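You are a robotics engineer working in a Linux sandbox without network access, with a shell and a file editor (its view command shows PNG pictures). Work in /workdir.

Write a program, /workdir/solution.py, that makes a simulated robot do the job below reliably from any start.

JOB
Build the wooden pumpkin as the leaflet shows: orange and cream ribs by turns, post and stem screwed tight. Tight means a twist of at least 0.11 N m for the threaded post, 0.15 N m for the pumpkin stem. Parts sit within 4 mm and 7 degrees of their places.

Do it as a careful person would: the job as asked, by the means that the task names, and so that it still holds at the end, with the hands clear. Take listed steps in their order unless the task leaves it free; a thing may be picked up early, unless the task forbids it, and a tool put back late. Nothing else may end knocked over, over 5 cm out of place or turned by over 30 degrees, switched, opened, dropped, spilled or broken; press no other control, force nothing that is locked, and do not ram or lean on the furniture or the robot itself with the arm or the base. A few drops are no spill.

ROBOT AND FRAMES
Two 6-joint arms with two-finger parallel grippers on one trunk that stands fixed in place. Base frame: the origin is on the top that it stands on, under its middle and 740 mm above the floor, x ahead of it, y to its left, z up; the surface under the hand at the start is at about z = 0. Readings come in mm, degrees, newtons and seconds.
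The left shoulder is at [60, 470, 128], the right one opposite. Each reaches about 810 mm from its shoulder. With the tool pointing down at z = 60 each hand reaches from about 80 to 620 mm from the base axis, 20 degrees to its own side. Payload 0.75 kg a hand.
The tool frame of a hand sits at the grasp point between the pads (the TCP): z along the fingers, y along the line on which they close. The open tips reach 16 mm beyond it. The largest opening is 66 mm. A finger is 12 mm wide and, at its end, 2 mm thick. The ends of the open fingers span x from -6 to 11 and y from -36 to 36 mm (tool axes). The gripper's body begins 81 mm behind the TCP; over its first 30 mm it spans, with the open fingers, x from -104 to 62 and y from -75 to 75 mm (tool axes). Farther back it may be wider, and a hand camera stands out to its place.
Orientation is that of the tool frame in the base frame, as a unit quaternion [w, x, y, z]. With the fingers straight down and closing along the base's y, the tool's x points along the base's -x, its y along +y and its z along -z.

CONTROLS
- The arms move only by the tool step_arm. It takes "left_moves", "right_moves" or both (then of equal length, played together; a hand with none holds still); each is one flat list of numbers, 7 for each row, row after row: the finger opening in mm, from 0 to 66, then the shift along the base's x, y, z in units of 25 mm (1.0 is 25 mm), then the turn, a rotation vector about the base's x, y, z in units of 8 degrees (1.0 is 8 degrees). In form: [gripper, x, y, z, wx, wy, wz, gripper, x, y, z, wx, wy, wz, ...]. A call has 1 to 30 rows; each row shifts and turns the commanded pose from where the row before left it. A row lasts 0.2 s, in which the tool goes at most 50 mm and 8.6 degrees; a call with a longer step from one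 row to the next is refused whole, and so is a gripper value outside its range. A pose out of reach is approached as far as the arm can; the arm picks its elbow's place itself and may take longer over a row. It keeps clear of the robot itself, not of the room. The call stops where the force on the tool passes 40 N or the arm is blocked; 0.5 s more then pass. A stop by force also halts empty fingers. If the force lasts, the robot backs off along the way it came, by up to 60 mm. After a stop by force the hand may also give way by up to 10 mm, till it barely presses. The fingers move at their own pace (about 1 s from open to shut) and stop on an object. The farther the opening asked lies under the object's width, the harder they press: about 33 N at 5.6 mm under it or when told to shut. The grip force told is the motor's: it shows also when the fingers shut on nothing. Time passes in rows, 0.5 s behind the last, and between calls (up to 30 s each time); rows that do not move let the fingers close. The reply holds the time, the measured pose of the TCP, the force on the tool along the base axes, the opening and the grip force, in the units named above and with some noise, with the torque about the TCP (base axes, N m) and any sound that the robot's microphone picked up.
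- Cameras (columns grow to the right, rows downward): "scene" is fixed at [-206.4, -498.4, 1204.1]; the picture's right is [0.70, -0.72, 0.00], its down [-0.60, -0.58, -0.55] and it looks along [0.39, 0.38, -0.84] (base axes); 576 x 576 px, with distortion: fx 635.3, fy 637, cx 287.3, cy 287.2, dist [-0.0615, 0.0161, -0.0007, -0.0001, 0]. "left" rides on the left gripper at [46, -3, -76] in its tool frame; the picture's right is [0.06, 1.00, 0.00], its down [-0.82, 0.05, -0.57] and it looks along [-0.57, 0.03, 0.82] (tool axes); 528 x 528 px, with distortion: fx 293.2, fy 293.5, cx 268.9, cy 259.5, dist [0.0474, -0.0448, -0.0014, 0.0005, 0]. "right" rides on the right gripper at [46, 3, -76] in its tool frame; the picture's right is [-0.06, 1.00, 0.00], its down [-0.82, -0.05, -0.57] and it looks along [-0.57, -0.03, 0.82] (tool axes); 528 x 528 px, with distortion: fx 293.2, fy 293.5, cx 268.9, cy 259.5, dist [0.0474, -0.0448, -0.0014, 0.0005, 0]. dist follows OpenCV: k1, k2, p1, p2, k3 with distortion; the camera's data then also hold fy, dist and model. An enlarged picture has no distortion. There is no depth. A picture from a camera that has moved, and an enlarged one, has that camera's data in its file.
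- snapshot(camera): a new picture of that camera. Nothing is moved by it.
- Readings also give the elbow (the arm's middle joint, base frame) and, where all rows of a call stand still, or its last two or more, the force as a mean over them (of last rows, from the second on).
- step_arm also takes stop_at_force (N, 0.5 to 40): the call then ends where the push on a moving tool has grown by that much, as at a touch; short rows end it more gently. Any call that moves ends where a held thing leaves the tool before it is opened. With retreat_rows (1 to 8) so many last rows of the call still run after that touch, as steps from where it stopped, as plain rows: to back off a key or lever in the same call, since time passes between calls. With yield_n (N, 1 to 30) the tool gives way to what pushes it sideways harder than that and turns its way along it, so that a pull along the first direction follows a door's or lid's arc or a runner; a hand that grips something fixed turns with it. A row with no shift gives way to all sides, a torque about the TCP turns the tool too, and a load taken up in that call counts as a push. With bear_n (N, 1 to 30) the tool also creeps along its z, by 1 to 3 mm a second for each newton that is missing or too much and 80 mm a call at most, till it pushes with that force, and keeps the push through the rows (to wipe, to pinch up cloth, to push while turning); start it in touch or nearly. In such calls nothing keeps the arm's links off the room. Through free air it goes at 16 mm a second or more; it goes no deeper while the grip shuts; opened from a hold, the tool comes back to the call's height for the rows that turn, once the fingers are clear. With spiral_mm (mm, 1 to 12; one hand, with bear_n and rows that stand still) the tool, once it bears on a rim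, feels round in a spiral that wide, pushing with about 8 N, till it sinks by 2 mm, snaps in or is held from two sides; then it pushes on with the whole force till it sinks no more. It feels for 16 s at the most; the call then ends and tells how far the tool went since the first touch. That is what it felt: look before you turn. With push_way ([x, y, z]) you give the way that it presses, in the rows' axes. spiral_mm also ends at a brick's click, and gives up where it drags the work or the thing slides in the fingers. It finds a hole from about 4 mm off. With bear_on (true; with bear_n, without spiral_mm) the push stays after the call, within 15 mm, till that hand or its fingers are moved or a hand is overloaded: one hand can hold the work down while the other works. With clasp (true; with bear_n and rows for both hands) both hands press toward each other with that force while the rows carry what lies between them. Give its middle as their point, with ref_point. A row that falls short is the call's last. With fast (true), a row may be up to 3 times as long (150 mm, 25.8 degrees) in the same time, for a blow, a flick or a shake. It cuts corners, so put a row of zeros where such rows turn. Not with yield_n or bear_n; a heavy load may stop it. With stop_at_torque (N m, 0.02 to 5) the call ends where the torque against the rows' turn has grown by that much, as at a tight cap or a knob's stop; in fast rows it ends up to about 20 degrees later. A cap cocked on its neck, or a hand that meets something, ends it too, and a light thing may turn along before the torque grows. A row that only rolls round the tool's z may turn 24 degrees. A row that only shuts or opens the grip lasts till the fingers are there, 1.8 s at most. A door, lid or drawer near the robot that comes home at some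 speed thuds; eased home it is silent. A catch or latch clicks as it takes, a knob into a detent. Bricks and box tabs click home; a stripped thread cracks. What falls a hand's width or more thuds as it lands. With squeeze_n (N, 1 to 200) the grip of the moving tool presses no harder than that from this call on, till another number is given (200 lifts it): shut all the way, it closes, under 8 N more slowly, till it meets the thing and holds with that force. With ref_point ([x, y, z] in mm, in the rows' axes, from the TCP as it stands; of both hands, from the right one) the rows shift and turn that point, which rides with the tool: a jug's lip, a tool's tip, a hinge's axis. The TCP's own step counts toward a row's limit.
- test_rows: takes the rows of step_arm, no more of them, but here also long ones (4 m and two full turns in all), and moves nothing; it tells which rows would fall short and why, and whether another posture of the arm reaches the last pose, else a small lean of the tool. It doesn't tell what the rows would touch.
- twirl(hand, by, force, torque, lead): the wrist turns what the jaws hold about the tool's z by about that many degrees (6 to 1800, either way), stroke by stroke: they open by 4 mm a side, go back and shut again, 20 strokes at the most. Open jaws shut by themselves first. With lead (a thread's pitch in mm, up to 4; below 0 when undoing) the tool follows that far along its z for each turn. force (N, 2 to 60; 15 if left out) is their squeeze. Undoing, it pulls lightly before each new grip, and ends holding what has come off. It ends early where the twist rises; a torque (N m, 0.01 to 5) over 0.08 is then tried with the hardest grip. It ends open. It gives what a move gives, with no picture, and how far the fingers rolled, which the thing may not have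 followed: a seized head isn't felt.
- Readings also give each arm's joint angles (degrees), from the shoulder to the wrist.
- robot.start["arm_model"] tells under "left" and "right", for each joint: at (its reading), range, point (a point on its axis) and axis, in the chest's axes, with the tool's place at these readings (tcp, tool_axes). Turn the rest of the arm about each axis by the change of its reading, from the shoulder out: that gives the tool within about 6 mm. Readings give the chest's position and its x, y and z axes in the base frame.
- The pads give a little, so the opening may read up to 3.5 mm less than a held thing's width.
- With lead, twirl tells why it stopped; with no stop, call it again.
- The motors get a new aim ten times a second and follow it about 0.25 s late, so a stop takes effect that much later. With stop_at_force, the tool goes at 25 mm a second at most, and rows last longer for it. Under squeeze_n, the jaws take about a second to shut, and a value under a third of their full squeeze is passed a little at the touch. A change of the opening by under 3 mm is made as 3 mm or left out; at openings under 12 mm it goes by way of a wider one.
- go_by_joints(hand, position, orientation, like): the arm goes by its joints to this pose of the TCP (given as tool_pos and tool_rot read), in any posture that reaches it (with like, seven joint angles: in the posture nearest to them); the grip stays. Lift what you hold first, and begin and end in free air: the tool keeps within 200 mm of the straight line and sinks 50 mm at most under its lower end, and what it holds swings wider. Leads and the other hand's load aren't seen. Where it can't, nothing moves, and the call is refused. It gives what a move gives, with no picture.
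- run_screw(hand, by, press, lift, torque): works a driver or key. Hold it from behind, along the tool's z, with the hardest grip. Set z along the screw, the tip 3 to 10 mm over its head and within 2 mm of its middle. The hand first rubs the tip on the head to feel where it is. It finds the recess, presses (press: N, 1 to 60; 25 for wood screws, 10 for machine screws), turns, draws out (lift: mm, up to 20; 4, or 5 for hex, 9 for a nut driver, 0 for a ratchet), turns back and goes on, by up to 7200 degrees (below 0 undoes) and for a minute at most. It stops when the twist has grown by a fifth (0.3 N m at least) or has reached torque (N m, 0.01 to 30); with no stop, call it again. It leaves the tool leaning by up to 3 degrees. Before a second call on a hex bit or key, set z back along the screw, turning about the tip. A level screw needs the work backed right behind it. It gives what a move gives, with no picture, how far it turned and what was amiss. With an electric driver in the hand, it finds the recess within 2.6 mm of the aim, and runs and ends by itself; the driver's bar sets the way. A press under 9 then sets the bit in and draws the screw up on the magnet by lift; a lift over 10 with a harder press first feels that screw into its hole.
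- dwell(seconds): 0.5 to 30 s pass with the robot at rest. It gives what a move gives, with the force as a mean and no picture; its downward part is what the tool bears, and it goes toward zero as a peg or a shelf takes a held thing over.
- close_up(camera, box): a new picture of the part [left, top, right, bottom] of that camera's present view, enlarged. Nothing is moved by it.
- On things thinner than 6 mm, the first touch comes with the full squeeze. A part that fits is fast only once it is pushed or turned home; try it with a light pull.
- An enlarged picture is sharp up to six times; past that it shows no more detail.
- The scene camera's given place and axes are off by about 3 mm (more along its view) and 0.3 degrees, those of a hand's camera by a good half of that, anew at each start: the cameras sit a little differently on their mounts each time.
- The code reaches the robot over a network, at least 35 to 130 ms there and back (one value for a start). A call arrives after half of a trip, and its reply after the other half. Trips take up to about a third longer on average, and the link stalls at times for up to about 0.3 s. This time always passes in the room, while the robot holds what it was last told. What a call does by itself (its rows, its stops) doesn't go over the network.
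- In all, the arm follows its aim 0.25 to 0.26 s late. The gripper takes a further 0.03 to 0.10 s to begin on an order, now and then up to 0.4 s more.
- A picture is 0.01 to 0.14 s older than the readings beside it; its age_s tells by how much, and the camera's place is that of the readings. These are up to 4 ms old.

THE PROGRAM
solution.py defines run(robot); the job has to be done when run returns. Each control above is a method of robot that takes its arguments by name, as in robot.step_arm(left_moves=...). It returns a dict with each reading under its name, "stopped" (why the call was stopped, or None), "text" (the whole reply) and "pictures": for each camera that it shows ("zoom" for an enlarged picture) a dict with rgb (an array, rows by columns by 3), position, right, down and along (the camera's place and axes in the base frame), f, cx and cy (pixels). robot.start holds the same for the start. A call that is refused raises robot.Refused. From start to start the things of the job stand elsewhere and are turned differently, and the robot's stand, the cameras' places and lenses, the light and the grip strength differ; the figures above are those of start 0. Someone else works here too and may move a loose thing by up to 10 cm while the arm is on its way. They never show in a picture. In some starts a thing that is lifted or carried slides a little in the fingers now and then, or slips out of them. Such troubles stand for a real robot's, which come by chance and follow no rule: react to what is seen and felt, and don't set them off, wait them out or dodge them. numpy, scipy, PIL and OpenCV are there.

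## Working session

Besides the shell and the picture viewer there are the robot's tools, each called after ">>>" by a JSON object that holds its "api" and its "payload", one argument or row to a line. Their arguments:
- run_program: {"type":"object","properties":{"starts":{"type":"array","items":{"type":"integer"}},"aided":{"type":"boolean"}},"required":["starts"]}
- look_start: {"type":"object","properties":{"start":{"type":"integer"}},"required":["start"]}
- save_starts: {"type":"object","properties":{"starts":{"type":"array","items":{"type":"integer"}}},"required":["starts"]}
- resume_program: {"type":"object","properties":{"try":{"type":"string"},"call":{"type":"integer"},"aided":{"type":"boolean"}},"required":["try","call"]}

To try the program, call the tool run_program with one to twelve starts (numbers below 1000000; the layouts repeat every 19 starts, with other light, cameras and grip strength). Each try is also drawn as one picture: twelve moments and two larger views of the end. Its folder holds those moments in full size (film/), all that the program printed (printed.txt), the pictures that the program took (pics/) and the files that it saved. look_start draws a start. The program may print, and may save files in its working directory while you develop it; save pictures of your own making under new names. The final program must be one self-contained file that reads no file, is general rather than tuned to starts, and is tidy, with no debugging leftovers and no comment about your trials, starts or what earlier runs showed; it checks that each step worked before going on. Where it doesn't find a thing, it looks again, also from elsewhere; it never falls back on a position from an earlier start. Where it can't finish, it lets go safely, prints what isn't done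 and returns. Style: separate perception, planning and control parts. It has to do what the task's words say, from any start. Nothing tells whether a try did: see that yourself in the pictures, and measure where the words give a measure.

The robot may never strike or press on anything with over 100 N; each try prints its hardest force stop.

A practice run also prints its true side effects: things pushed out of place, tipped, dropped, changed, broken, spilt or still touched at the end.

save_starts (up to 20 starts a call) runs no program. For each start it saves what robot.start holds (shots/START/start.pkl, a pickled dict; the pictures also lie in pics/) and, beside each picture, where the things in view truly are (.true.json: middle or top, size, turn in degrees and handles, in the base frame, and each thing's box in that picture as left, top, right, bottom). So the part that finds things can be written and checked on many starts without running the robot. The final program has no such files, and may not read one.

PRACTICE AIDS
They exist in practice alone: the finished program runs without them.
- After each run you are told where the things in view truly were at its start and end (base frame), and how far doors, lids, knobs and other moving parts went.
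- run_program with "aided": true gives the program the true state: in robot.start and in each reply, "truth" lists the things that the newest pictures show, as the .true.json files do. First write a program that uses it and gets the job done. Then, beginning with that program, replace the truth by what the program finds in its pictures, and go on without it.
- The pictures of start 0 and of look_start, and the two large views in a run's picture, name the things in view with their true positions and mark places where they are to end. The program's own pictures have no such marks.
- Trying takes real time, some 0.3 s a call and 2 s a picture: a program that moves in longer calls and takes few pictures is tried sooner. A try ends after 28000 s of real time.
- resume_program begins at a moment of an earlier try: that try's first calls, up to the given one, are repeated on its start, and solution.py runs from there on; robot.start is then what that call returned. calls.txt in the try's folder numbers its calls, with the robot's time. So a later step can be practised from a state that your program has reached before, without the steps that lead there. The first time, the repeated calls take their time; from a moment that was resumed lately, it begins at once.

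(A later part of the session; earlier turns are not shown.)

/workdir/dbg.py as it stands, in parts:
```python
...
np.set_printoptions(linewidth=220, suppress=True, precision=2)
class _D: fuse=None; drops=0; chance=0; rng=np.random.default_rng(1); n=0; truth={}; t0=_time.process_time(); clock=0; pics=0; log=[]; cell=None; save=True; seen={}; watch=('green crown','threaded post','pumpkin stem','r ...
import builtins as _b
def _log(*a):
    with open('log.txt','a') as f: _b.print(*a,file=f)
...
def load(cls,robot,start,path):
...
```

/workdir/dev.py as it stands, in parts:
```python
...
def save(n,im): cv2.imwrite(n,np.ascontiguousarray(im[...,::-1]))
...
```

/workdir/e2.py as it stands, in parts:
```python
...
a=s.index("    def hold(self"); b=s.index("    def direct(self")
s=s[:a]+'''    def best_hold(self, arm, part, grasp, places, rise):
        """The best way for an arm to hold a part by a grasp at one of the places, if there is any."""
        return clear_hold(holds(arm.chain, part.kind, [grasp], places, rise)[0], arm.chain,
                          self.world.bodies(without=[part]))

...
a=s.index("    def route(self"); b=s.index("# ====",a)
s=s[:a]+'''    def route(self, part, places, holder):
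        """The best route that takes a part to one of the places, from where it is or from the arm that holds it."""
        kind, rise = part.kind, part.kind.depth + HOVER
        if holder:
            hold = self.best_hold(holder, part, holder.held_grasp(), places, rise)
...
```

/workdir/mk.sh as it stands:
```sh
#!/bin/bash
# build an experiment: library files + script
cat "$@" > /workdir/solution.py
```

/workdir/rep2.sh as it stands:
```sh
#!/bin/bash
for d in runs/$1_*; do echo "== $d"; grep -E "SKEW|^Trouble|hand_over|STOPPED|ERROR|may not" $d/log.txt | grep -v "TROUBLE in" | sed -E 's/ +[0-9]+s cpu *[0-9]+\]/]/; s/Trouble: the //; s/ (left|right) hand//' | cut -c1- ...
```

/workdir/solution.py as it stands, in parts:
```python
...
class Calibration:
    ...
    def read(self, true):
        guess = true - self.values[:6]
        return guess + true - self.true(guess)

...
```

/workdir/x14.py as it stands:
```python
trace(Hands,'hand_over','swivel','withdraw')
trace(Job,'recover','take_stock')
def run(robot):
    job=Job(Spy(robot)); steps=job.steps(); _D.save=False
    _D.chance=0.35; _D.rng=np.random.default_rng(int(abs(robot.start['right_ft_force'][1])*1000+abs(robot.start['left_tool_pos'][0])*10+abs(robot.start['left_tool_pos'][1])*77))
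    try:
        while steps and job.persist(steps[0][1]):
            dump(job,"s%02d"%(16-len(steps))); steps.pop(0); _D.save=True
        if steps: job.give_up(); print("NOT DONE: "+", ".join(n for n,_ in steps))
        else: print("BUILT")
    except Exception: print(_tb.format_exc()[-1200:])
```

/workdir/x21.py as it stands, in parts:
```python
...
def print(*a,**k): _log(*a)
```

```bash
cd /workdir && awk -F'[][]' '{split($2,a," "); if (a[1]>=729 && a[1]<=1000) print}' runs/074_start1017/log.txt | grep -E "gauge|pressed|ROUTE|TROUBLE|TRUE round|NOTE" | sed -E 's/ +[0-9]+s cpu *[0-9]+\]/]/; s/ +/ /g; s/\[0.\] //; s/round pumpkin //' | cut -c1-95 | head -22; python3 - <<'EOF'
import pickle,numpy as np
np.set_printoptions(precision=1,suppress=True,linewidth=200)
for run,lo,hi in (('074_start1017',800,850),('073_start1019',886,902)):
    c=[x for x in pickle.load(open(f'runs/{run}/creeps.pkl','rb')) if lo<=x[0]<=hi]
    for x in c[::max(1,len(c)//7)]: print(x[0],x[1],'cmd',x[5],'cmd-read',x[5]-x[6],'step',x[7],'got',x[8])
EOF
```

```text
[729] gauge [ -0.01 -0.33 -15.39] sup 0.93
[729] ROUTE cream rib [('left', 1.9, [-8.0, 0.0, 117.0], 10)]
[756] gauge [ 53.25 -54.44 1.72] sup 0.27 [-16.21 2.66 26.35 0.61 -28.23 1.75]
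[756] TROUBLE in hover : the cream rib does not show in the left hand
[772] gauge [ 8.76 -23.27 -142.51] sup 0.93 [-2.71 -0.05 12.27 -0.33 11.75 -0.65]
[772] ROUTE cream rib [('left', 1.7, [-5.0, -0.0, 129.0], 2)]
[780] gauge [ 1.28 -3.4 14. ] sup 0.90 [-3.92 0.12 12.78 -0.22 11.56 -0.46]
[789] gauge [ 0.81 0.98 15.72] sup 0.89 [-3.7 0.11 12.45 -0.22 11.41 -0.52]
[799] gauge [1.1 0.01 5.41] sup 0.93 [-3.96 0.18 12.79 -0.32 11.46 -0.9 ]
[806] pressed -0.1 calls 7 [2.6, -10.1, 7.8] [0.33 0.58 0.21 0.04 0.12 0.29]
[816] gauge [ 2.28 -5.64 5.67] sup 0.91 [-4.06 0.2 12.32 -0.51 9.17 -1.31]
[831] pressed 1.9 calls 15 [4.0, -9.3, 8.0] [0.35 0.61 0.32 0.05 0.07 0.32]
[842] gauge [-7.75 7.05 6.7 ] sup 0.92 [-3.6 0.02 12.65 0.35 13.69 0.53]
[843] TRUE base (252, -44, 19, -66, 0)
[844] TRUE base (257, -48, 19, -67, 0)
[857] pressed -0.3 calls 15 [1.9, -11.9, 10.1] [0.35 0.65 0.31 0.06 0.09 0.32]
[869] gauge [ 5.45 -6.86 7.05] sup 0.93 [-2.78 -0.13 9.43 0.13 9.6 0.34]
[878] pressed -1.9 calls 9 [4.0, -9.6, 6.3] [0.38 0.68 0.41 0.05 0.05 0.34]
[882] TRUE base (258, -53, 19, -66, 0)
[883] TRUE base (257, -54, 19, -65, 0)
[889] gauge [2.24 1.66 4.83] sup 0.90 [-2.08 -0.02 11.19 0.21 9.85 0.68]
[891] TRUE base (259, -57, 19, -66, 0)
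800 left cmd [-72.3  23.5  66.2   2.8  88.3  -1.2] cmd-read [-1.2 -1.2  0.  -0.2 -0.2 -0.4] step [-1.2 -0.2 -2. ] got [-0.6 -1.7 -0.3]
806 left cmd [-71.4  22.7  69.1   2.7  86.1  -0.4] cmd-read [-0.1 -0.8  0.2 -0.2 -0.   0.2] step [ 0.7  1.1 -2. ] got [ 0.1  0.1 -0.2]
813 left cmd [-71.5  23.3  66.2   2.7  88.4  -0.4] cmd-read [-0.3 -0.9 -0.6 -0.2  0.3  0.2] step [-0.   1.3 -0.6] got [-0.   0.6 -0.1]
822 left cmd [-70.9  22.8  66.9   2.7  88.1   0.1] cmd-read [ 0.1 -0.8 -1.4 -0.   0.4  0.2] step [-0.9  0.9  0.4] got [-0.3  1.5 -0. ]
828 left cmd [-71.6  22.3  68.7   2.7  86.9  -0.6] cmd-read [-0.4 -1.3 -0.5 -0.1 -0.  -0.2] step [-0.4  0.  -2. ] got [-0.4  0.2 -1.6]
836 left cmd [-70.1  27.3  59.7   2.   93.5   1.1] cmd-read [ 0.6 -1.  -0.6  0.4 -0.7  0.3] step [ 1.7  0.9 -0.8] got [-0.5 -0.7 -0.3]
845 left cmd [-69.3  30.4  56.    2.   94.2   2. ] cmd-read [ 0.5 -0.5  0.   0.7 -1.7 -0.8] step [-1.3  0.5 -2. ] got [-0.2 -0.4 -0.3]
887 left cmd [-75.   28.3  59.7  -0.1  92.9 -17.8] cmd-read [-0.3 -0.2 -1.7  0.   0.4  0.2] step [-0.7 -1.1 -2. ] got [ 0.8 -1.9 -0.7]
889 left cmd [-74.9  27.3  61.2  -0.1  92.4 -17.7] cmd-read [ 0.  -1.2 -0.4 -0.   0.2  0.6] step [-0.4  0.2 -2. ] got [ 0.2 -1.5 -1.7]
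891 left cmd [-75.2  27.1  61.4  -0.1  92.3 -18. ] cmd-read [-0.3 -1.4 -0.1 -0.1  0.   0.2] step [ 0.1 -1.1 -2. ] got [ 0.4 -2.4 -1.7]
893 left cmd [-74.6  26.9  62.1  -0.1  91.9 -17.4] cmd-read [ 0.2 -1.3 -0.   0.   0.   0.6] step [ 0.3 -0.1 -2. ] got [ 0.5 -1.1 -0.3]
895 left cmd [-74.8  26.8  62.6  -0.1  91.5 -17.6] cmd-read [ 0.1 -1.  -0.1 -0.1  0.   0.3] step [ 0.1 -0.6 -2. ] got [ 0.3 -1.2 -0.6]
897 left cmd [-74.5  26.1  63.4  -0.1  91.4 -17.3] cmd-read [ 0.4 -1.2 -0.2  0.   0.5  0.6] step [-0.   1.6  1. ] got [-0.3  1.5  0.3]
899 left cmd [-74.5  26.4  64.2  -0.1  90.4 -17.3] cmd-read [ 0.4 -0.6 -0.2  0.   0.1  0.7] step [ 0.4  0.  -2. ] got [-0.3  0.3 -0.9]
901 left cmd [-74.4  26.4  64.9  -0.1  89.6 -17.1] cmd-read [ 0.5 -0.4  0.1  0.1  0.1  0.6] step [ 0.3  0.9 -2. ] got [ 0.1 -0.2 -0.1]
```

```bash
cd /workdir && python3 - <<'EOF'
from PIL import Image
import glob
fs=[sorted(glob.glob(p))[-1] for p in ('runs/074_start1017/f0816_*.jpg','runs/074_start1017/f0842_*.jpg')]
M=Image.new('RGB',(1200,800))
for k,f in enumerate(fs): M.paste(Image.open(f).resize((1200,400)),(0,400*k))
M.save('/tmp/m1.png')
EOF
```

```text
(no output)
```

View /tmp/m1.png

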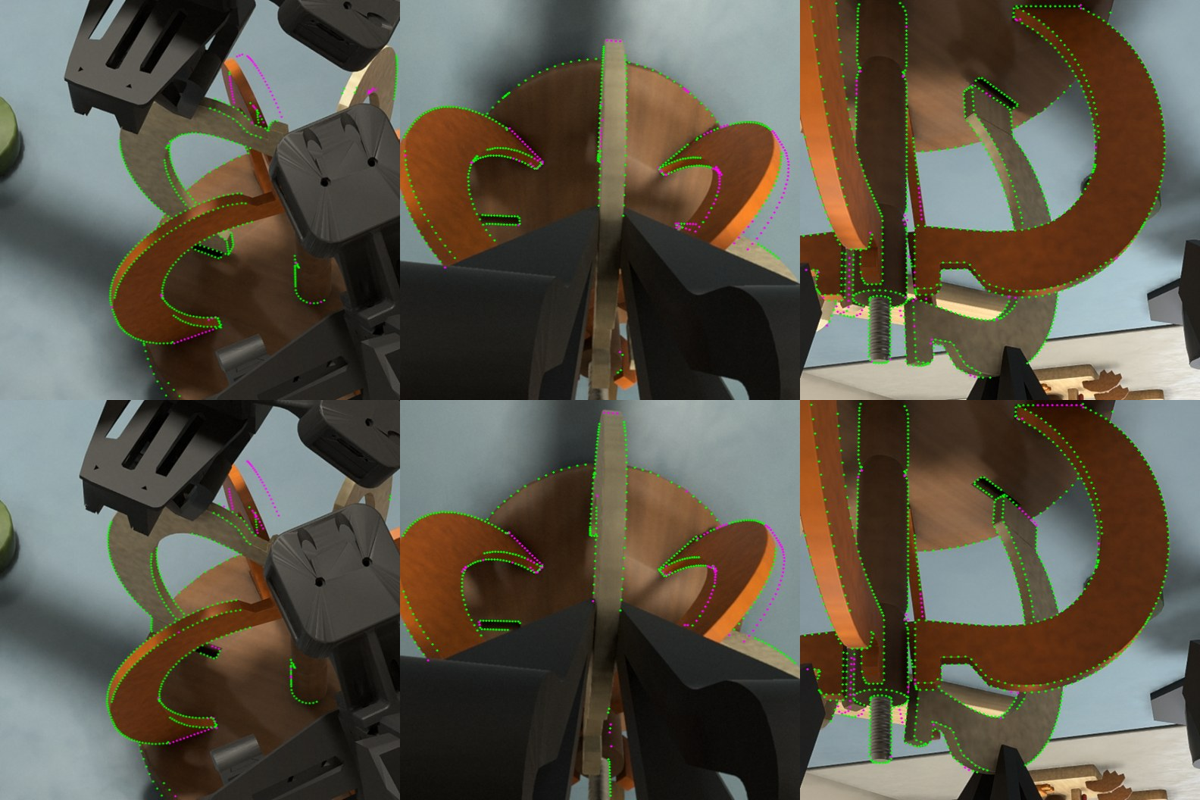

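```bash
cd /workdir && cat src/*.py > old/final_v3.py && md5sum old/final_v3.py && cat > /tmp/quiet.py <<'EOF'

_loud=print
def print(*a,**k):
    _log(*a)
    if a and str(a[0]).startswith(('BUILT','NOT DONE','Traceback','ERROR')): _b.print(*a)
EOF
cp /tmp/quiet.py quiet.py; ./mk.sh src/[a-y]_*.py dbg.py x14.py quiet.py; python3 -c "import ast;ast.parse(open('solution.py').read())"
```

```text
5599456320d66991a5d8301204213734  old/final_v3.py
```

>>> {"api": "run_program", "payload": {
  "starts": [1011,1015,1022],
  "aided": true
}}

```text
start 1011: the program ran to its end; ended at 2054 s after 1578 calls; force stops 0; side effects: none; picture: runs/075_start1011/film.png
truly, at the start (base frame, mm): round pumpkin base middle [226.0, -47.0, 19.0], turned -63.0 degrees; orange rib middle [405.0, 426.0, 78.0], turned 164.0 degrees; cream rib middle [381.0, 341.0, 78.0], turned 164.0 degrees; orange rib middle [393.0, 383.0, 78.0], turned 164.0 degrees; cream rib middle [474.0, -237.0, 78.0], turned -168.0 degrees; orange rib middle [465.0, -194.0, 78.0], turned -168.0 degrees; cream rib middle [369.0, 298.0, 78.0], turned 164.0 degrees; orange rib middle [483.0, -280.0, 78.0], turned -168.0 degrees; cream rib middle [492.0, -324.0, 78.0], turned -168.0 degrees; green crown middle [303.0, 141.0, 11.0], turned -120.0 degrees; wooden leaf middle [113.0, -254.0, 43.0], turned 180.0 degrees; wooden leaf middle [113.0, -298.0, 43.0], turned 180.0 degrees; threaded post middle [351.0, 258.0, 81.0], turned 74.0 degrees; pumpkin stem middle [214.0, -215.0, 22.0], turned 63.0 degrees; long rib rack middle [375.0, 343.0, 11.0], turned -106.0 degrees; short rib rack middle [472.0, -260.0, 11.0], turned -78.0 degrees
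truly, at the end (base frame, mm): round pumpkin base middle [225.0, -48.0, 19.0], turned -62.0 degrees; orange rib middle [208.0, -109.0, 80.0], turned -107.0 degrees; cream rib middle [196.0, 9.0, 80.0], turned 117.0 degrees; orange rib middle [165.0, -29.0, 80.0], turned 163.0 degrees; cream rib middle [254.0, -104.0, 80.0], turned -62.0 degrees; orange rib middle [244.0, 13.0, 80.0], turned 72.0 degrees; cream rib middle [281.0, -18.0, 80.0], turned 28.0 degrees; orange rib middle [286.0, -67.0, 80.0], turned -17.0 degrees; cream rib middle [169.0, -77.0, 80.0], turned -153.0 degrees; green crown middle [226.0, -47.0, 153.0], turned 162.0 degrees; wooden leaf middle [184.0, -34.0, 184.0], turned 162.0 degrees; wooden leaf middle [184.0, -177.0, 25.0], turned 66.0 degrees; threaded post middle [225.0, -48.0, 99.0], turned 165.0 degrees; pumpkin stem middle [225.0, -48.0, 186.0], turned 106.0 degrees; leaf pane middle [280.0, -939.0, 66.0], turned 0.0 degrees; leaf pane middle [280.0, -987.0, 66.0], turned 0.0 degrees
NOT DONE: leaf 2, the last look

start 1015: the program ran to its end; ended at 2207 s after 1702 calls; force stops 0; side effects: none; picture: runs/075_start1015/film.png
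truly, at the start (base frame, mm): round pumpkin base middle [234.0, -21.0, 19.0], turned -101.0 degrees; orange rib middle [494.0, 357.0, 78.0], turned 141.0 degrees; cream rib middle [439.0, 289.0, 78.0], turned 141.0 degrees; orange rib middle [467.0, 323.0, 78.0], turned 141.0 degrees; cream rib middle [458.0, -331.0, 78.0], turned 152.0 degrees; orange rib middle [479.0, -292.0, 78.0], turned 152.0 degrees; cream rib middle [411.0, 255.0, 78.0], turned 141.0 degrees; orange rib middle [438.0, -370.0, 78.0], turned 152.0 degrees; cream rib middle [417.0, -408.0, 78.0], turned 152.0 degrees; green crown middle [256.0, 188.0, 11.0], turned -102.0 degrees; wooden leaf middle [217.0, -286.0, 43.0], turned -165.0 degrees; wooden leaf middle [229.0, -328.0, 43.0], turned -165.0 degrees; threaded post middle [378.0, 225.0, 81.0], turned 51.0 degrees; pumpkin stem middle [228.0, -178.0, 22.0], turned 64.0 degrees; long rib rack middle [433.0, 293.0, 11.0], turned -129.0 degrees; leaf block middle [245.0, -301.0, 11.0], turned -75.0 degrees
truly, at the end (base frame, mm): round pumpkin base middle [234.0, -16.0, 19.0], turned -102.0 degrees; orange rib middle [171.0, -4.0, 80.0], turned 168.0 degrees; cream rib middle [198.0, 37.0, 80.0], turned 123.0 degrees; orange rib middle [246.0, 46.0, 80.0], turned 78.0 degrees; cream rib middle [181.0, -52.0, 80.0], turned -147.0 degrees; orange rib middle [221.0, -79.0, 80.0], turned -102.0 degrees; cream rib middle [287.0, 18.0, 80.0], turned 34.0 degrees; orange rib middle [296.0, -29.0, 80.0], turned -12.0 degrees; cream rib middle [269.0, -69.0, 80.0], turned -56.0 degrees; green crown middle [234.0, -17.0, 153.0], turned 168.0 degrees; wooden leaf middle [277.0, -28.0, 184.0], turned -12.0 degrees; wooden leaf middle [191.0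, -8.0, 184.0], turned 168.0 degrees; threaded post middle [234.0, -16.0, 99.0], turned 164.0 degrees; pumpkin stem middle [234.0, -16.0, 186.0], turned 77.0 degrees; leaf pane middle [280.0, -939.0, 66.0], turned 0.0 degrees; leaf pane middle [280.0, -987.0, 66.0], turned 0.0 degrees
BUILT

start 1022: the program ran to its end; ended at 1631 s after 1339 calls; force stops 0; side effects: none; picture: runs/075_start1022/film.png
truly, at the start (base frame, mm): round pumpkin base middle [262.0, -48.0, 19.0], turned -70.0 degrees; orange rib middle [487.0, 412.0, 78.0], turned 157.0 degrees; cream rib middle [452.0, 331.0, 78.0], turned 157.0 degrees; orange rib middle [469.0, 372.0, 78.0], turned 157.0 degrees; cream rib middle [519.0, -261.0, 78.0], turned 178.0 degrees; orange rib middle [520.0, -217.0, 78.0], turned 178.0 degrees; cream rib middle [435.0, 291.0, 78.0], turned 157.0 degrees; orange rib middle [517.0, -305.0, 78.0], turned 178.0 degrees; cream rib middle [515.0, -349.0, 78.0], turned 178.0 degrees; green crown middle [249.0, 149.0, 11.0], turned -99.0 degrees; wooden leaf middle [130.0, -311.0, 43.0], turned -158.0 degrees; wooden leaf middle [147.0, -352.0, 43.0], turned -158.0 degrees; threaded post middle [411.0, 253.0, 81.0], turned 67.0 degrees; pumpkin stem middle [185.0, -228.0, 22.0], turned 102.0 degrees; short rib rack middle [511.0, -283.0, 11.0], turned -92.0 degrees; long rib rack middle [446.0, 334.0, 11.0], turned -113.0 degrees
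truly, at the end (base frame, mm): round pumpkin base middle [263.0, -48.0, 19.0], turned -71.0 degrees; orange rib middle [284.0, -108.0, 80.0], turned -71.0 degrees; cream rib middle [206.0, -21.0, 80.0], turned 155.0 degrees; orange rib middle [242.0, 11.0, 80.0], turned 109.0 degrees; cream rib middle [320.0, -76.0, 80.0], turned -26.0 degrees; orange rib middle [323.0, -27.0, 80.0], turned 19.0 degrees; cream rib middle [290.0, 9.0, 80.0], turned 65.0 degrees; orange rib middle [203.0, -69.0, 80.0], turned -161.0 degrees; cream rib middle [236.0, -105.0, 80.0], turned -116.0 degrees; green crown middle [263.0, -49.0, 153.0], turned -72.0 degrees; wooden leaf middle [277.0, -91.0, 184.0], turned -72.0 degrees; wooden leaf middle [249.0, -7.0, 184.0], turned 108.0 degrees; threaded post middle [263.0, -48.0, 99.0], turned -80.0 degrees; pumpkin stem middle [263.0, -48.0, 186.0], turned 93.0 degrees; long rib rack middle [444.0, 336.0, 11.0], turned -114.0 degrees; leaf block middle [160.0, -323.0, 11.0], turned -68.0 degrees
BUILT
```

```bash
cd /workdir && ./rep2.sh 075
```

```text
== runs/075_start1011
[360] STOPPED step_arm SABOTAGE orange rib at [379. 389.  52.];orange rib slipped out of the.;[411] hand_over orange rib;[605] hand_over cream rib;[734] STOPPED step_arm SABOTAGE cream rib at [282. -13.  50.];left arm stopped: SABOTAGE cream rib at [282. -13.  50.].;[949] STOPPED step_arm SABOTAGE crown at [225. -46. 184.];crown slipped out of the.;[1302] STOPPED step_arm SABOTAGE leaf at [204. -40. 192.];right arm stopped: SABOTAGE leaf at [204. -40. 192.].;[1373] STOPPED step_arm SABOTAGE leaf at [ 132. -299.   49.];leaf slipped out of the.;Trouble: no hand can take the leaf to its place.;Trouble: no hand can take the leaf to its place.;Trouble: no hand can take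 the leaf to its place.;Trouble: no hand can take the leaf to its place.;Trouble: no hand can take the leaf to its place.;Trouble: no hand can take the leaf to its place.;
== runs/075_start1015
[ 90] STOPPED step_arm SABOTAGE post at [244. -25.  55.];left arm stopped: SABOTAGE post at [244. -25.  55.].;[388] STOPPED step_arm SABOTAGE orange rib at [492. 361.  49.];orange rib slipped out of the.;[445] hand_over orange rib;[548] STOPPED step_arm SABOTAGE orange rib at [257.  45.  57.];orange rib slipped out of the.;[885] STOPPED step_arm SABOTAGE cream rib at [301.  20.  43.];left arm stopped: SABOTAGE cream rib at [301.  20.  43.].;[998] STOPPED step_arm SABOTAGE cream rib at [185. -59.  45.];right arm stopped: SABOTAGE cream rib at [185. -59.  45.].;[1221] STOPPED step_arm SABOTAGE stem at [244. -21. 169.];right arm stopped: SABOTAGE stem at [244. -21. 169.].;[1546] STOPPED step_arm SABOTAGE leaf at [222. -17. 181.];leaf slipped out of the.;[1609] hand_over leaf;[1635] hand_over leaf;
== runs/075_start1022
[670] STOPPED step_arm SABOTAGE cream rib at [ 484. -248.   49.];cream rib slipped out of the.;[733] hand_over cream rib;[961] STOPPED step_arm SABOTAGE stem at [238. -31. 173.];right arm stopped: SABOTAGE stem at [238. -31. 173.].;
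```

```bash
cd /workdir && cat src/*.py > solution.py && md5sum solution.py old/final_v3.py && awk 'length>120' solution.py | wc -l && python3 lint.py solution.py; wc -l solution.py src/*.py; ls runs 2>/dev/null | tail -8; ls
```

```text
5599456320d66991a5d8301204213734  solution.py
5599456320d66991a5d8301204213734  old/final_v3.py
0
unused run 2632
undefined set()
  2641 solution.py
    97 src/a_math.py
   155 src/b_shapes.py
    60 src/c_kit.py
   279 src/d_vision.py
   166 src/e_search.py
   170 src/f_world.py
   110 src/g_kinematics.py
   221 src/h_planning.py
   253 src/i_control.py
   328 src/j_eyes.py
   168 src/k_cell.py
   461 src/l_hands.py
   163 src/m_job.py
    10 src/z_run.py
  5282 total
074_start1010
074_start1014
074_start1017
074_start1021
074_start1024
075_start1011
075_start1015
075_start1022
a10.py
a11.py
a12.py
a13.py
a14.py
a15.py
a16.py
a20.py
a21.py
a22.py
a23.py
a24.py
a9.py
ba.py
dbg.py
dev.py
e1.py
e2.py
e3.py
ed.py
ev.sh
gb.pkl
gb2.pkl
hull.npy
lint.py
m.jpg
m.png
m1.py
m10.py
m11.py
m12.py
m13.py
m14.py
m15.py
m16.py
m17.py
m18.py
m19.py
m2.py
m20.py
m21.py
m22.py
m23.py
m24.py
m25.py
m3.py
m4.py
m5.py
m6.py
m7.py
m8.py
m9.py
mk.sh
mont.py
o1.txt
o2.txt
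old
p1.py
p10.py
p11.py
p12.py
p13.py
p2.py
p20.py
p21.py
p22.py
p23.py
p24.py
p3.py
p4.py
p5.py
p6.py
p7.py
p8.py
p9.py
pics
plot.py
probe.py
quiet.py
rep.sh
rep2.sh
runs
s1.py
shots
sl.py
solution.py
src
start0
tr.py
v
vlib.py
vs.py
x1.py
x10.py
x11.py
x12.py
x13.py
x14.py
x15.py
x16.py
x2.py
x20.py
x21.py
x3.py
x4.py
x5.py
x6.py
x7.py
x8.py
x9.py
xlib.py
```

```bash
cd /workdir && cat p3.py; echo ------; cat p24.py; echo ------; cat x14.py; echo -----; cat rep2.sh
```

```text
exec(open('p1.py').read().split("if __name__")[0])
_s=say; exec(open('dbg.py').read().split("def dump")[1].split("_creep=")[0].join(["def dump",""]))
import pickle as _pickle
class Spy:
    def __init__(s,r): pass
def ck(run,name):
    return load(Job,None,int(run.split('start')[1])%19,f'runs/{run}/{name}.pkl')
def limit(w,arm,part,g,joints):
    balls=arm_balls(arm.chain,joints,opening_for(g))[len(UPPER_ARM):]; res=[]
    for t in w.things:
        if t is part or w.carrier(t) in w.missing: continue
        d=t.body.shape.distance(carry(inverse(t.world()),balls[:,:3]))-balls[:,3]; res.append((float(d.min().round(1)),t.name,carry(inverse(arm.chain.tool(joints)),balls[d.argmin(),:3]).round().tolist()))
    return sorted(res,key=first)[:2]
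if __name__=='__main__':
    c=ck('038_start5','s06'); w=c.world
    for r in w.ribs:
        if r in w.mounted: continue
        print(r.name,r.holder.name,round(bearing((w.base.world()@c.shares[r])[:3,0])),[round(float(c.planner.direct(r,[w.base.world()@s]).cost),1) for s in RIB_SEATS])
    print([round(bearing((w.base.world()@s)[:3,0])) for s in RIB_SEATS],[ (r.name,round(bearing(r.world()[:3,0]))) for r in w.mounted])
    r=[r for r in w.ribs if r not in w.mounted][0]; k=r.kind
    for arm in c.arms:
        picks=holds(arm.chain,k,k.grasps,[r.world()],LIFT); puts=holds(arm.chain,k,k.grasps,[w.base.world()@c.shares[r]],32)
        for g,a,b in zip(k.grasps,picks,puts):
            if a and b: print(arm.side,g.place[:3,3],round(180-tilt(g.place)),round(a[0].cost,1),round(b[0].cost,1),limit(w,arm,r,g,a[0].joints[0])[:1],limit(w,arm,r,g,b[0].joints[0]))
------
exec(open('p3.py').read().split("def limit")[0])
import multiprocessing as mp
new=shuts_freely
def old(hold,bodies):
    grasp = hold.grasp
    way = [(0, side * y, z) for y in np.linspace(grasp.width, opening_for(grasp), 5) / 2 for side in (1, -1) for z in (0, 7, 14)]
    return distances_to(bodies, carry(hold.place @ grasp.place, way)).min() > -1.5
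def job(a):
    global shuts_freely
    run,k=a
    try: c=ck(run,'s%02d'%k)
    except FileNotFoundError: return []
    w=c.world; out=[]
    if k==0: parts=[(w.post,[w.base.world()])]
    elif k<9: parts=[(r,[w.base.world()@c.shares[r]]) for r in w.ribs if r not in w.mounted and r in c.shares][:2]
    elif k==9: parts=[(w.crown,spun(w.post.world()@shift(z=CROWN_SEAT),90))]
    elif k==10: parts=[(w.stem,[w.post.world()@STEM_SEAT])]
    else: parts=[(l,[w.crown.world()@s for s in LEAF_SEATS if not any(same_place(s,w.mounted[o]) for o in w.leaves if o in w.mounted)]) for l in w.leaves if l not in w.mounted][:1]
    for p,places in parts:
        r=[]
        for f in (old,new):
            shuts_freely=f; r.append(round(float(c.planner.direct(p,places).cost),1))
        out.append((run,k,p.name,*r))
    return out
if __name__=='__main__':
    runs=[d.split('/')[1] for d in sorted(glob.glob('runs/05[3-9]_*')+glob.glob('runs/06[6-8]_*')+glob.glob('runs/07[23]_*')) if glob.glob(d+'/s00.pkl')]
    with mp.Pool() as p: res=sum(p.map(job,[(r,k) for r in runs for k in (0,3,6,8,9,10,12,13)]),[])
    print(len(runs),len(res),[r for r in res if r[3]!=r[4]])
    c=ck('073_start1024','s12'); w=c.world; leaf=w.leaves[0]; g=Grasp(shift(13,0,30)@turn(y=180-56),6,0,True)
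    for f in (old,new):
        shuts_freely=f; print([[c.planner.best_hold(a,leaf,g._replace(place=g.place@turn(z=z)),[w.crown.world()@s for s in LEAF_SEATS],28) is not None for z in (0,180)] for a in c.arms])
------
trace(Hands,'hand_over','swivel','withdraw')
trace(Job,'recover','take_stock')
def run(robot):
    job=Job(Spy(robot)); steps=job.steps(); _D.save=False
    _D.chance=0.35; _D.rng=np.random.default_rng(int(abs(robot.start['right_ft_force'][1])*1000+abs(robot.start['left_tool_pos'][0])*10+abs(robot.start['left_tool_pos'][1])*77))
    try:
        while steps and job.persist(steps[0][1]):
            dump(job,"s%02d"%(16-len(steps))); steps.pop(0); _D.save=True
        if steps: job.give_up(); print("NOT DONE: "+", ".join(n for n,_ in steps))
        else: print("BUILT")
    except Exception: print(_tb.format_exc()[-1200:])
-----
#!/bin/bash
for d in runs/$1_*; do echo "== $d"; grep -E "SKEW|^Trouble|hand_over|STOPPED|ERROR|may not" $d/log.txt | grep -v "TROUBLE in" | sed -E 's/ +[0-9]+s cpu *[0-9]+\]/]/; s/Trouble: the //; s/ (left|right) hand//' | cut -c1-70 | tr '\n' ';'; echo; done
```

```bash
cd /workdir && ls runs/075_start1011 runs/075_start1011/film | head -60; tail -40 runs/075_start1011/log.txt | cut -c1-220
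```

```text
runs/075_start1011:
calls.txt
creeps.pkl
f0053_51.jpg
f0056_52.jpg
f0074_53.jpg
f0080_54.jpg
f0086_55.jpg
f0098_56.jpg
f0104_57.jpg
f0107_58.jpg
f0110_59.jpg
f0128_60.jpg
f0160_61.jpg
f0188_62.jpg
f0216_63.jpg
f0243_64.jpg
f0266_65.jpg
f0281_66.jpg
f0283_67.jpg
f0286_68.jpg
f0309_69.jpg
f0319_70.jpg
f0335_71.jpg
f0341_72.jpg
f0343_73.jpg
f0345_74.jpg
f0367_75.jpg
f0368_76.jpg
f0369_77.jpg
f0370_78.jpg
f0371_79.jpg
f0372_80.jpg
f0374_81.jpg
f0378_82.jpg
f0382_83.jpg
f0386_84.jpg
f0388_85.jpg
f0388_86.jpg
f0391_87.jpg
f0391_88.jpg
f0391_89.jpg
f0391_90.jpg
f0391_91.jpg
f0394_92.jpg
f0398_93.jpg
f0416_94.jpg
f0416_95.jpg
f0416_96.jpg
f0416_97.jpg
f0416_98.jpg
f0416_99.jpg
f0420_100.jpg
f0424_101.jpg
f0440_102.jpg
f0444_103.jpg
f0450_104.jpg
f0467_105.jpg
f0473_106.jpg
f0475_107.jpg
[1546  1994s cpu 189]    ROUTE leaf None
Trouble: no hand can take the leaf to its place.
[1546  1994s cpu 189] recover
[1546  1994s cpu 189] withdraw left
[1546  1994s cpu 189] withdraw right
[1549  2014s cpu 189] take_stock
[1550  2014s cpu 189]   fit f1550_437 base:0.88 rib:0.95 rib:0.91 rib:0.89 rib:0.91 rib:0.88 rib:0.93 rib:0.92 rib:0.91 leaf:0.91 post:0.86 crown:0.91 stem:0.85 | base[ 1.1  0.2 -0.  -0.   0.   0. ] cam[-0.  -0.  -1.3  0
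[1550  2014s cpu 189]    confirm ['scene'] base 0.9  [223.37 -46.58  24.  ] 0
[1551  2014s cpu 189]   fit f1551_438 rack:0.82 | long rack[-1.2 -0.1 -0.  -0.  -0.  -0. ]
[1551  2014s cpu 189]    confirm ['scene'] long rack 0.82  [369.06 344.93  -0.  ] 0
[1552  2014s cpu 189]   fit f1552_439 rack:0.66 | short rack[-1.   0.3 -0.  -0.  -0.  -0. ]
[1552  2014s cpu 189]    confirm ['scene'] short rack 0.66  [ 465.47 -261.68   -0.  ] 0
[1553  2014s cpu 189]   fit f1553_440 block:0.90 | leaf block[-1.   0.1 -0.   0.   0.   0. ]
[1553  2014s cpu 189]    confirm ['scene'] leaf block 0.9  [ 135.34 -277.12   -0.  ] 0
[1555  2014s cpu 190]   fit f1555_441 block:0.90 leaf:0.10 | leaf[ 0.1 -0.2  0.   0.2 -0.7 -0.8]
[1556  2014s cpu 190]   fit f1556_442 leaf:0.43 | leaf[ 3.8 -0.   3.6  0.  19.9 -0. ]
[1556  2014s cpu 190]   fit f1556_443 leaf:0.30 | leaf[ 1.3  0.   1.5 -0.  -6.5  0. ]
[1556  2014s cpu 190]   fit f1556_444 leaf:0.47 | leaf[ 0.1 -0.   4.7 -0.  -1.7 -0. ]
[1556  2014s cpu 190]    confirm ['scene'] leaf 0.0  [ 172.92 -201.11   11.28] 123
[1560  2021s cpu 190]   fit f1560_445 block:0.90 leaf:0.09 | leaf[ 0.1 -0.1 -0.   0.2 -0.4 -0.8]
[1561  2021s cpu 190]   fit f1561_446 leaf:0.43 | leaf[ 3.4  0.   3.7  0.  19.7 -0. ]
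[1561  2021s cpu 190]   fit f1561_447 leaf:0.44 | leaf[ 0.9 -0.   4.5 -0.  10.3 -0. ]
[1561  2021s cpu 190]   fit f1561_448 leaf:0.37 | leaf[ 1.3  0.   1.4 -0.  -6.6  0. ]
[1561  2021s cpu 190]    confirm ['scene'] leaf 0.0  [ 172.92 -201.11   11.28] 123
[1565  2026s cpu 190]   fit f1565_449 block:0.90 leaf:0.09 | 
[1566  2026s cpu 191]   fit f1566_450 leaf:0.44 | leaf[ 3.  -0.   2.8  0.  17.8 -0. ]
[1566  2026s cpu 191]   fit f1566_451 leaf:0.34 | leaf[ 1.3  0.   0.8  0.  -7.6 -0. ]
[1566  2026s cpu 191]   fit f1566_452 leaf:0.47 | leaf[ 0.1 -0.   4.5 -0.   5.4  0. ]
[1566  2026s cpu 191]    confirm ['scene'] leaf 0.0  [ 172.92 -201.11   11.28] 123
[1570  2035s cpu 191]   fit f1570_453 block:0.68 leaf:0.10 | leaf block[ 1.3  1.3 -0.  -0.  -0.   0.1]
[1572  2035s cpu 191]   fit f1572_454 leaf:0.39/0.19 | leaf[ 3.1 -0.   1.4  0.   6.2  0. ] right[ 0.  -1.1  0.   0.4  0.5  0.1] cam[ 0.   0.1 -1.  -0.1  0.   0. ]
[1572  2035s cpu 191]   fit f1572_455 leaf:0.37/0.18 | leaf[-3.7 -0.   6.6  0.  -0.2 -0. ] right[ 1.7  0.1  1.1 -0.   0.5 -0.2]
[1572  2035s cpu 192]   fit f1572_456 leaf:0.33/0.19 | leaf[ 3.2  0.  -1.8  0.  -0.4  0. ] right[ 1.5 -0.1 -0.3  0.   0.4  0.1]
[1572  2035s cpu 192]   fit f1572_457 leaf:0.36/0.25 | leaf[-1.2 -0.   5.2 -0.  -2.8  0. ] right[ 1.1 -0.7 -0.2  0.3  0.8  0.1]
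[1572  2035s cpu 192]    confirm ['right', 'scene'] leaf 0.0  [ 172.92 -201.11   11.28] 123
[1575  2035s cpu 198]   fit f1575_458 leaf:0.90/0.88 | leaf[-0.1 -1.2  0.4  4.3 -1.   3.5] right[ 1.1 -0.5 -0.2 -0.  -0.3  0.1] cam[-0.1  0.  -1.3 -0.  -0.  -0. ]
[1575  2035s cpu 198]   fit f1575_459 leaf:0.34/0.62 | leaf[ 4.1  0.8 -3.1 -1.  -8.8 -1.4] right[ 0.5 -0.5 -1.4  0.3  0.4  0.2]
[1575  2035s cpu 199]    confirm ['right', 'scene'] leaf 0.87 askew [ 168.99 -203.49   18.45] 123
[1575  2035s cpu 199]    SPOT right leaf askew [ 181. -176.   25.] 123 true ([184.0, -177.0, 25.0], 123, [-16.0, 66.0])
NOT DONE: leaf 2, the last look
```

```bash
cd /workdir && cat src/h_planning.py
```

```text
# =====================================================================================
# Planning: clear paths, viewpoints and grasps
# =====================================================================================

LEVERS = np.array([8.0, 8.0, 7.0, 3.5, 4.5, 2.0])


def hand_balls(opening):
    """The gripper as balls (x, y, z, radius) in the tool frame."""
    finger = FINGER + [0, opening / 2, 0, 0]
    return np.r_[PALM, finger, finger * [1, -1, 1, 1]]


def placed(balls, places):
    """The balls in each of these poses."""
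    middles = balls[:, :3] @ np.swapaxes(places[..., :3, :3], -1, -2) + places[..., None, :3, 3]
    return np.concatenate([middles, np.broadcast_to(balls[:, 3:], middles.shape[:-1] + (1,))], -1)


def arm_balls(chain, joints, opening):
    links = chain.links(joints)
    return np.concatenate([placed(UPPER_ARM, links[..., 1, :, :]), placed(FOREARM, links[..., 2, :, :]),
                           placed(hand_balls(opening), links[..., 5, :, :])], -2)


def gaps(balls, others):
    """The least gap between each set of balls and the other set, or the other sets one by one."""
    squares = ((balls[..., :3] ** 2).sum(-1)[..., None] + (others[..., :3] ** 2).sum(-1)[..., None, :]
               - 2 * balls[..., :3] @ np.swapaxes(others[..., :3], -1, -2))
    return (np.sqrt(np.maximum(squares, 0)) - balls[..., 3:] - others[..., None, :, 3]).min((-1, -2))


def travel_length(joints):
    """About how far the hand goes when the joints change by so much."""
    return length(joints * LEVERS)


def between(start, goal, step):
    count = int(travel_length(goal - start) / step) + 2
    return start + np.linspace(0, 1, count)[:, None] * (goal - start)


class Space:
    """The room that an arm has among some bodies and the other arm's balls, with the points of its load.

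    The robot itself keeps each hand out of a ball round the foot of its arm.
    """
    FAR, MARGIN, FOOT_RADIUS = 40.0, 22.0, 125.0
    TABLE_WIDTH, TABLE_DEPTH, SIDE_HEIGHT, FLOOR = 590.0, 740.0, 230.0, -4.0

    def __init__(self, chain, opening, bodies, others, load=np.zeros((0, 3))):
        self.chain, self.opening, self.others = chain, opening, others
        self.load, self.foot = np.c_[load, np.ones(len(load))], np.array([[*chain.shoulder[:2], 20, self.FOOT_RADIUS]])
        self.bodies = [(body.shape, inverse(body.world()), carry(body.world(), body.shape.middle)) for body in bodies]

    def clearance(self, joints):
        joints = np.atleast_2d(joints)
        upper, fore, hand = np.split(arm_balls(self.chain, joints, self.opening),
                                     np.cumsum([len(UPPER_ARM), len(FOREARM)]), 1)
        balls = np.concatenate([fore, hand, placed(self.load, self.chain.tool(joints))], 1)
        x, y, z, radius = np.moveaxis(balls, -1, 0)
        sides = np.maximum(self.TABLE_WIDTH - np.abs(y), z - self.SIDE_HEIGHT)
        room = np.minimum(np.min([z - self.FLOOR, self.TABLE_DEPTH - x, sides], 0) - radius, self.FAR)
        for shape, into, middle in self.bodies:
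            near = length(balls[..., :3] - middle) - radius - shape.radius < room
            if near.any():
                room[near] = np.minimum(room[near], shape.distance(carry(into, balls[near, :3])) - radius[near])
        room = np.min([room.min(1), gaps(balls[:, len(FOREARM):], upper), gaps(hand, self.foot)], 0)
        return np.minimum(room, gaps(balls, self.others)) if len(self.others) else room

    def path(self, start, goal, random):
        """Postures from start to goal that keep clear, less so near cramped ends; None if none are found."""
        ends = np.array([start, goal])
        end_room = self.clearance(ends) - 2

        def clear(one, other):
            for joints in (between(one, other, 45.0), between(one, other, 8.0)):
                need = (end_room + 0.12 * travel_length(joints[:, None] - ends)).min(1)
                if (self.clearance(joints) < np.minimum(need, self.MARGIN)).any():
                    return False
            return True

        corners = [start, goal] if clear(start, goal) else self._explore(start, goal, clear, random)
        if corners is None:
            return None
        for _ in range(30 if len(corners) > 2 else 0):
            dense = [joints for pair in zip(corners, corners[1:]) for joints in between(*pair, 60.0)[:-1]] + [goal]
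            one, other = sorted(random.integers(len(dense), size=2))
            if other > one + 1 and clear(dense[one], dense[other]):
                corners = dense[:one + 1] + dense[other:]
        return np.concatenate([between(*pair, 4.0)[:-1] for pair in zip(corners, corners[1:])] + [[goal]])

    def _explore(self, start, goal, clear, random):
        """Grow trees of clear moves from both ends till they meet."""
        trees = [[(start, None)], [(goal, None)]]

        def nearest(tree, joints):
            return tree[np.argmin(travel_length(np.array([node[0] for node in tree]) - joints))]

        def branch(node):
            return [] if node is None else [node[0]] + branch(node[1])

        for count in range(900):
            tree, other = trees[count % 2], trees[1 - count % 2]
            aim = tree[random.integers(len(tree))][0] + random.normal(size=6) * random.choice([15, 50, 120]) / LEVERS
            aim = np.clip(aim + random.random() * np.array([0, -14, 5, 0, 9, 0]), self.chain.low, self.chain.high)
            parent = nearest(tree, aim)
            if clear(parent[0], aim):
                tree.append((aim, parent))
                meeting = nearest(other, aim)
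                if clear(aim, meeting[0]):
                    corners = branch(tree[-1])[::-1] + branch(meeting)
                    return corners[::-1] if count % 2 else corners
        return None


def straight(chain, start, goal):
    """Postures that take the tool along the straight line between two poses."""
    twist = to_twist(inverse(start) @ goal)
    parts = np.linspace(0, 1, int(length(twist) / 2) + 2)
    return chain.solve(np.array([start @ from_twist(part * twist) for part in parts]))


def strain(chain, joints):
    """A cost that grows toward the joints' limits and is infinite beyond them."""
    room = chain.room(joints)
    return np.where(room < 0, np.inf, (np.maximum(18 - room, 0) / 10) ** 2)


def viewpoints(chain, mount, target, distances, elevations, rolls=(0,)):
    """The postures in which the hand's camera has the target just beyond the open fingers, and the tool's poses."""
    tools = np.array([
        shift(*target) @ turn(z=heading) @ turn(y=90 + elevation) @ turn(z=roll) @ shift(z=-distance) @ turn(y=12)
        @ shift(*-mount[:3, 3]) for heading in range(0, 360, 15) for elevation in elevations
        for distance in distances for roll in rolls])
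    joints = chain.solve(tools)
    reached = chain.room(joints) > 3
    return joints[reached], tools[reached]


def opening_for(grasp):
    return min(OPEN, grasp.width + 20)


Hold = namedtuple("Hold", "cost grasp place joints")
BACK_OFF, LIFT, HOVER = shift(z=-42), 30.0, 16.0


def holds(chain, kind, grasps, places, rise):
    """For each grasp, the ways that an arm can hold a part at one of the places, come there and lift it; best first."""
    places = np.array([place @ spin for place in places for spin in kind.turns])
    tools = places[None] @ np.array([grasp.place for grasp in grasps])[:, None]
    joints = chain.solve(np.array([tools, tools @ BACK_OFF, shift(z=rise) @ tools]))
    costs = strain(chain, joints).mean(0) + (joints[0, ..., 5] / 130) ** 2 + (joints[0, ..., 3] / 100) ** 2
    costs[np.abs(joints - joints[0]).max((0, -1)) > 45] = np.inf
    return [[Hold(costs[g, p], grasp, places[p], joints[:, g, p]) for p in np.argsort(costs[g]) if costs[g, p] < np.inf]
            for g, grasp in enumerate(grasps)]


def shuts_freely(hold, bodies):
    """Whether the fingertips meet none of these bodies on their way to the part, nor the fingers once they are shut."""
    grasp, tool = hold.grasp, hold.place @ hold.grasp.place
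    way = [(0, side * y, z) for y in np.linspace(grasp.width, opening_for(grasp), 5) / 2
           for side in (1, -1) for z in (0, 7, 14)]
    shut = placed(hand_balls(grasp.width)[len(PALM):], tool)
    return (distances_to(bodies, carry(tool, way)).min() > -1.5
            and (distances_to(bodies, shut[:, :3]) - shut[:, 3]).min() > -2)


def clear_hold(choices, chain, bodies):
    """The best of some holds, all with one grasp. The less room the hand has, the more a hold costs."""
    if not choices:
        return None
    space = Space(chain, opening_for(choices[0].grasp), bodies, ())
    room = space.clearance(np.concatenate([hold.joints[:2] for hold in choices])).reshape(-1, 2).min(1)
    clear = sorted((hold._replace(cost=hold.cost + (max(0, 9 - gap) / 4) ** 2)
                    for hold, gap in zip(choices, room) if gap > -3), key=first)
    return next((hold for hold in clear if shuts_freely(hold, bodies)), None)


def leave_room(given, taken):
    """Whether two hands can hold a part by these grasps, come there and leave."""
    hands = [placed(hand_balls(opening_for(grasp)), np.array([grasp.place, grasp.place @ BACK_OFF])).reshape(-1, 4)
             for grasp in (given, taken)]
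    return gaps(*hands) > 3


def meetings(giver, given, taker, taken, random):
    """Postures in which two arms hold one part by the grasps `given` and `taken`, and drawn back; best first."""
    places = np.tile(np.eye(4), (6000, 1, 1))
    places[:, :3, :3] = Rotation.random(len(places), random_state=random).as_matrix()
    places[:, :3, 3] = random.uniform((260, -120, 260), (430, 120, 380), (len(places), 3))
    places = places @ inverse(taken.place)
    giving, taking = (chain.solve(np.array([places @ grasp.place, places @ grasp.place @ BACK_OFF @ BACK_OFF]))
                      for chain, grasp in ((giver, given), (taker, taken)))
    costs = sum(strain(chain, joints).sum(0) + (joints[0, :, 3:] ** 2 / [100 ** 2, 200 ** 2, 130 ** 2]).sum(1)
                + np.where(np.abs(joints[1] - joints[0]).max(1) > 45, np.inf, 0)
                for chain, joints in ((giver, giving), (taker, taking)))
    return [(giving[:, k], taking[:, k]) for k in np.argsort(costs)[:60] if costs[k] < np.inf]


def showing_posture(chain):
    """A posture that holds a part high over the middle of the table, with one finger's back toward the other arm."""
    return np.array([-55 * chain.outward, 0, 62, 0, 105, -55 * chain.outward], float)


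def parking_postures(chain, eye, count=3):
    """Raised postures that hide little of the table from an eye; each shows most of what the ones before hide."""
    postures = np.array([(chain.outward * swing, lean, 68 - lean, 0, 100, 0)
                         for swing in (0, 25, 45, 58) for lean in (-40, -15, 5)], float)
    points = np.concatenate([ground_spots((330, 0), (230, 460), 25) + height * UP for height in (0, 120)])
    weights = 1 + 4 * (length(points[:, :2] - (240, -30)) < 150)
    hidden = np.array([Blockers(balls=arm_balls(chain, joints, OPEN)).hide(points, eye) for joints in postures])
    chosen, unseen = [], np.ones(len(points), bool)
    for _ in range(count):
        costs = hidden @ (weights * (unseen + 0.05)) + 3 * np.abs(np.abs(postures[:, 0]) - 25) / 25
        chosen.append(next(k for k in np.argsort(costs) if k not in chosen))
        unseen &= hidden[chosen[-1]]
    return postures[chosen]
```

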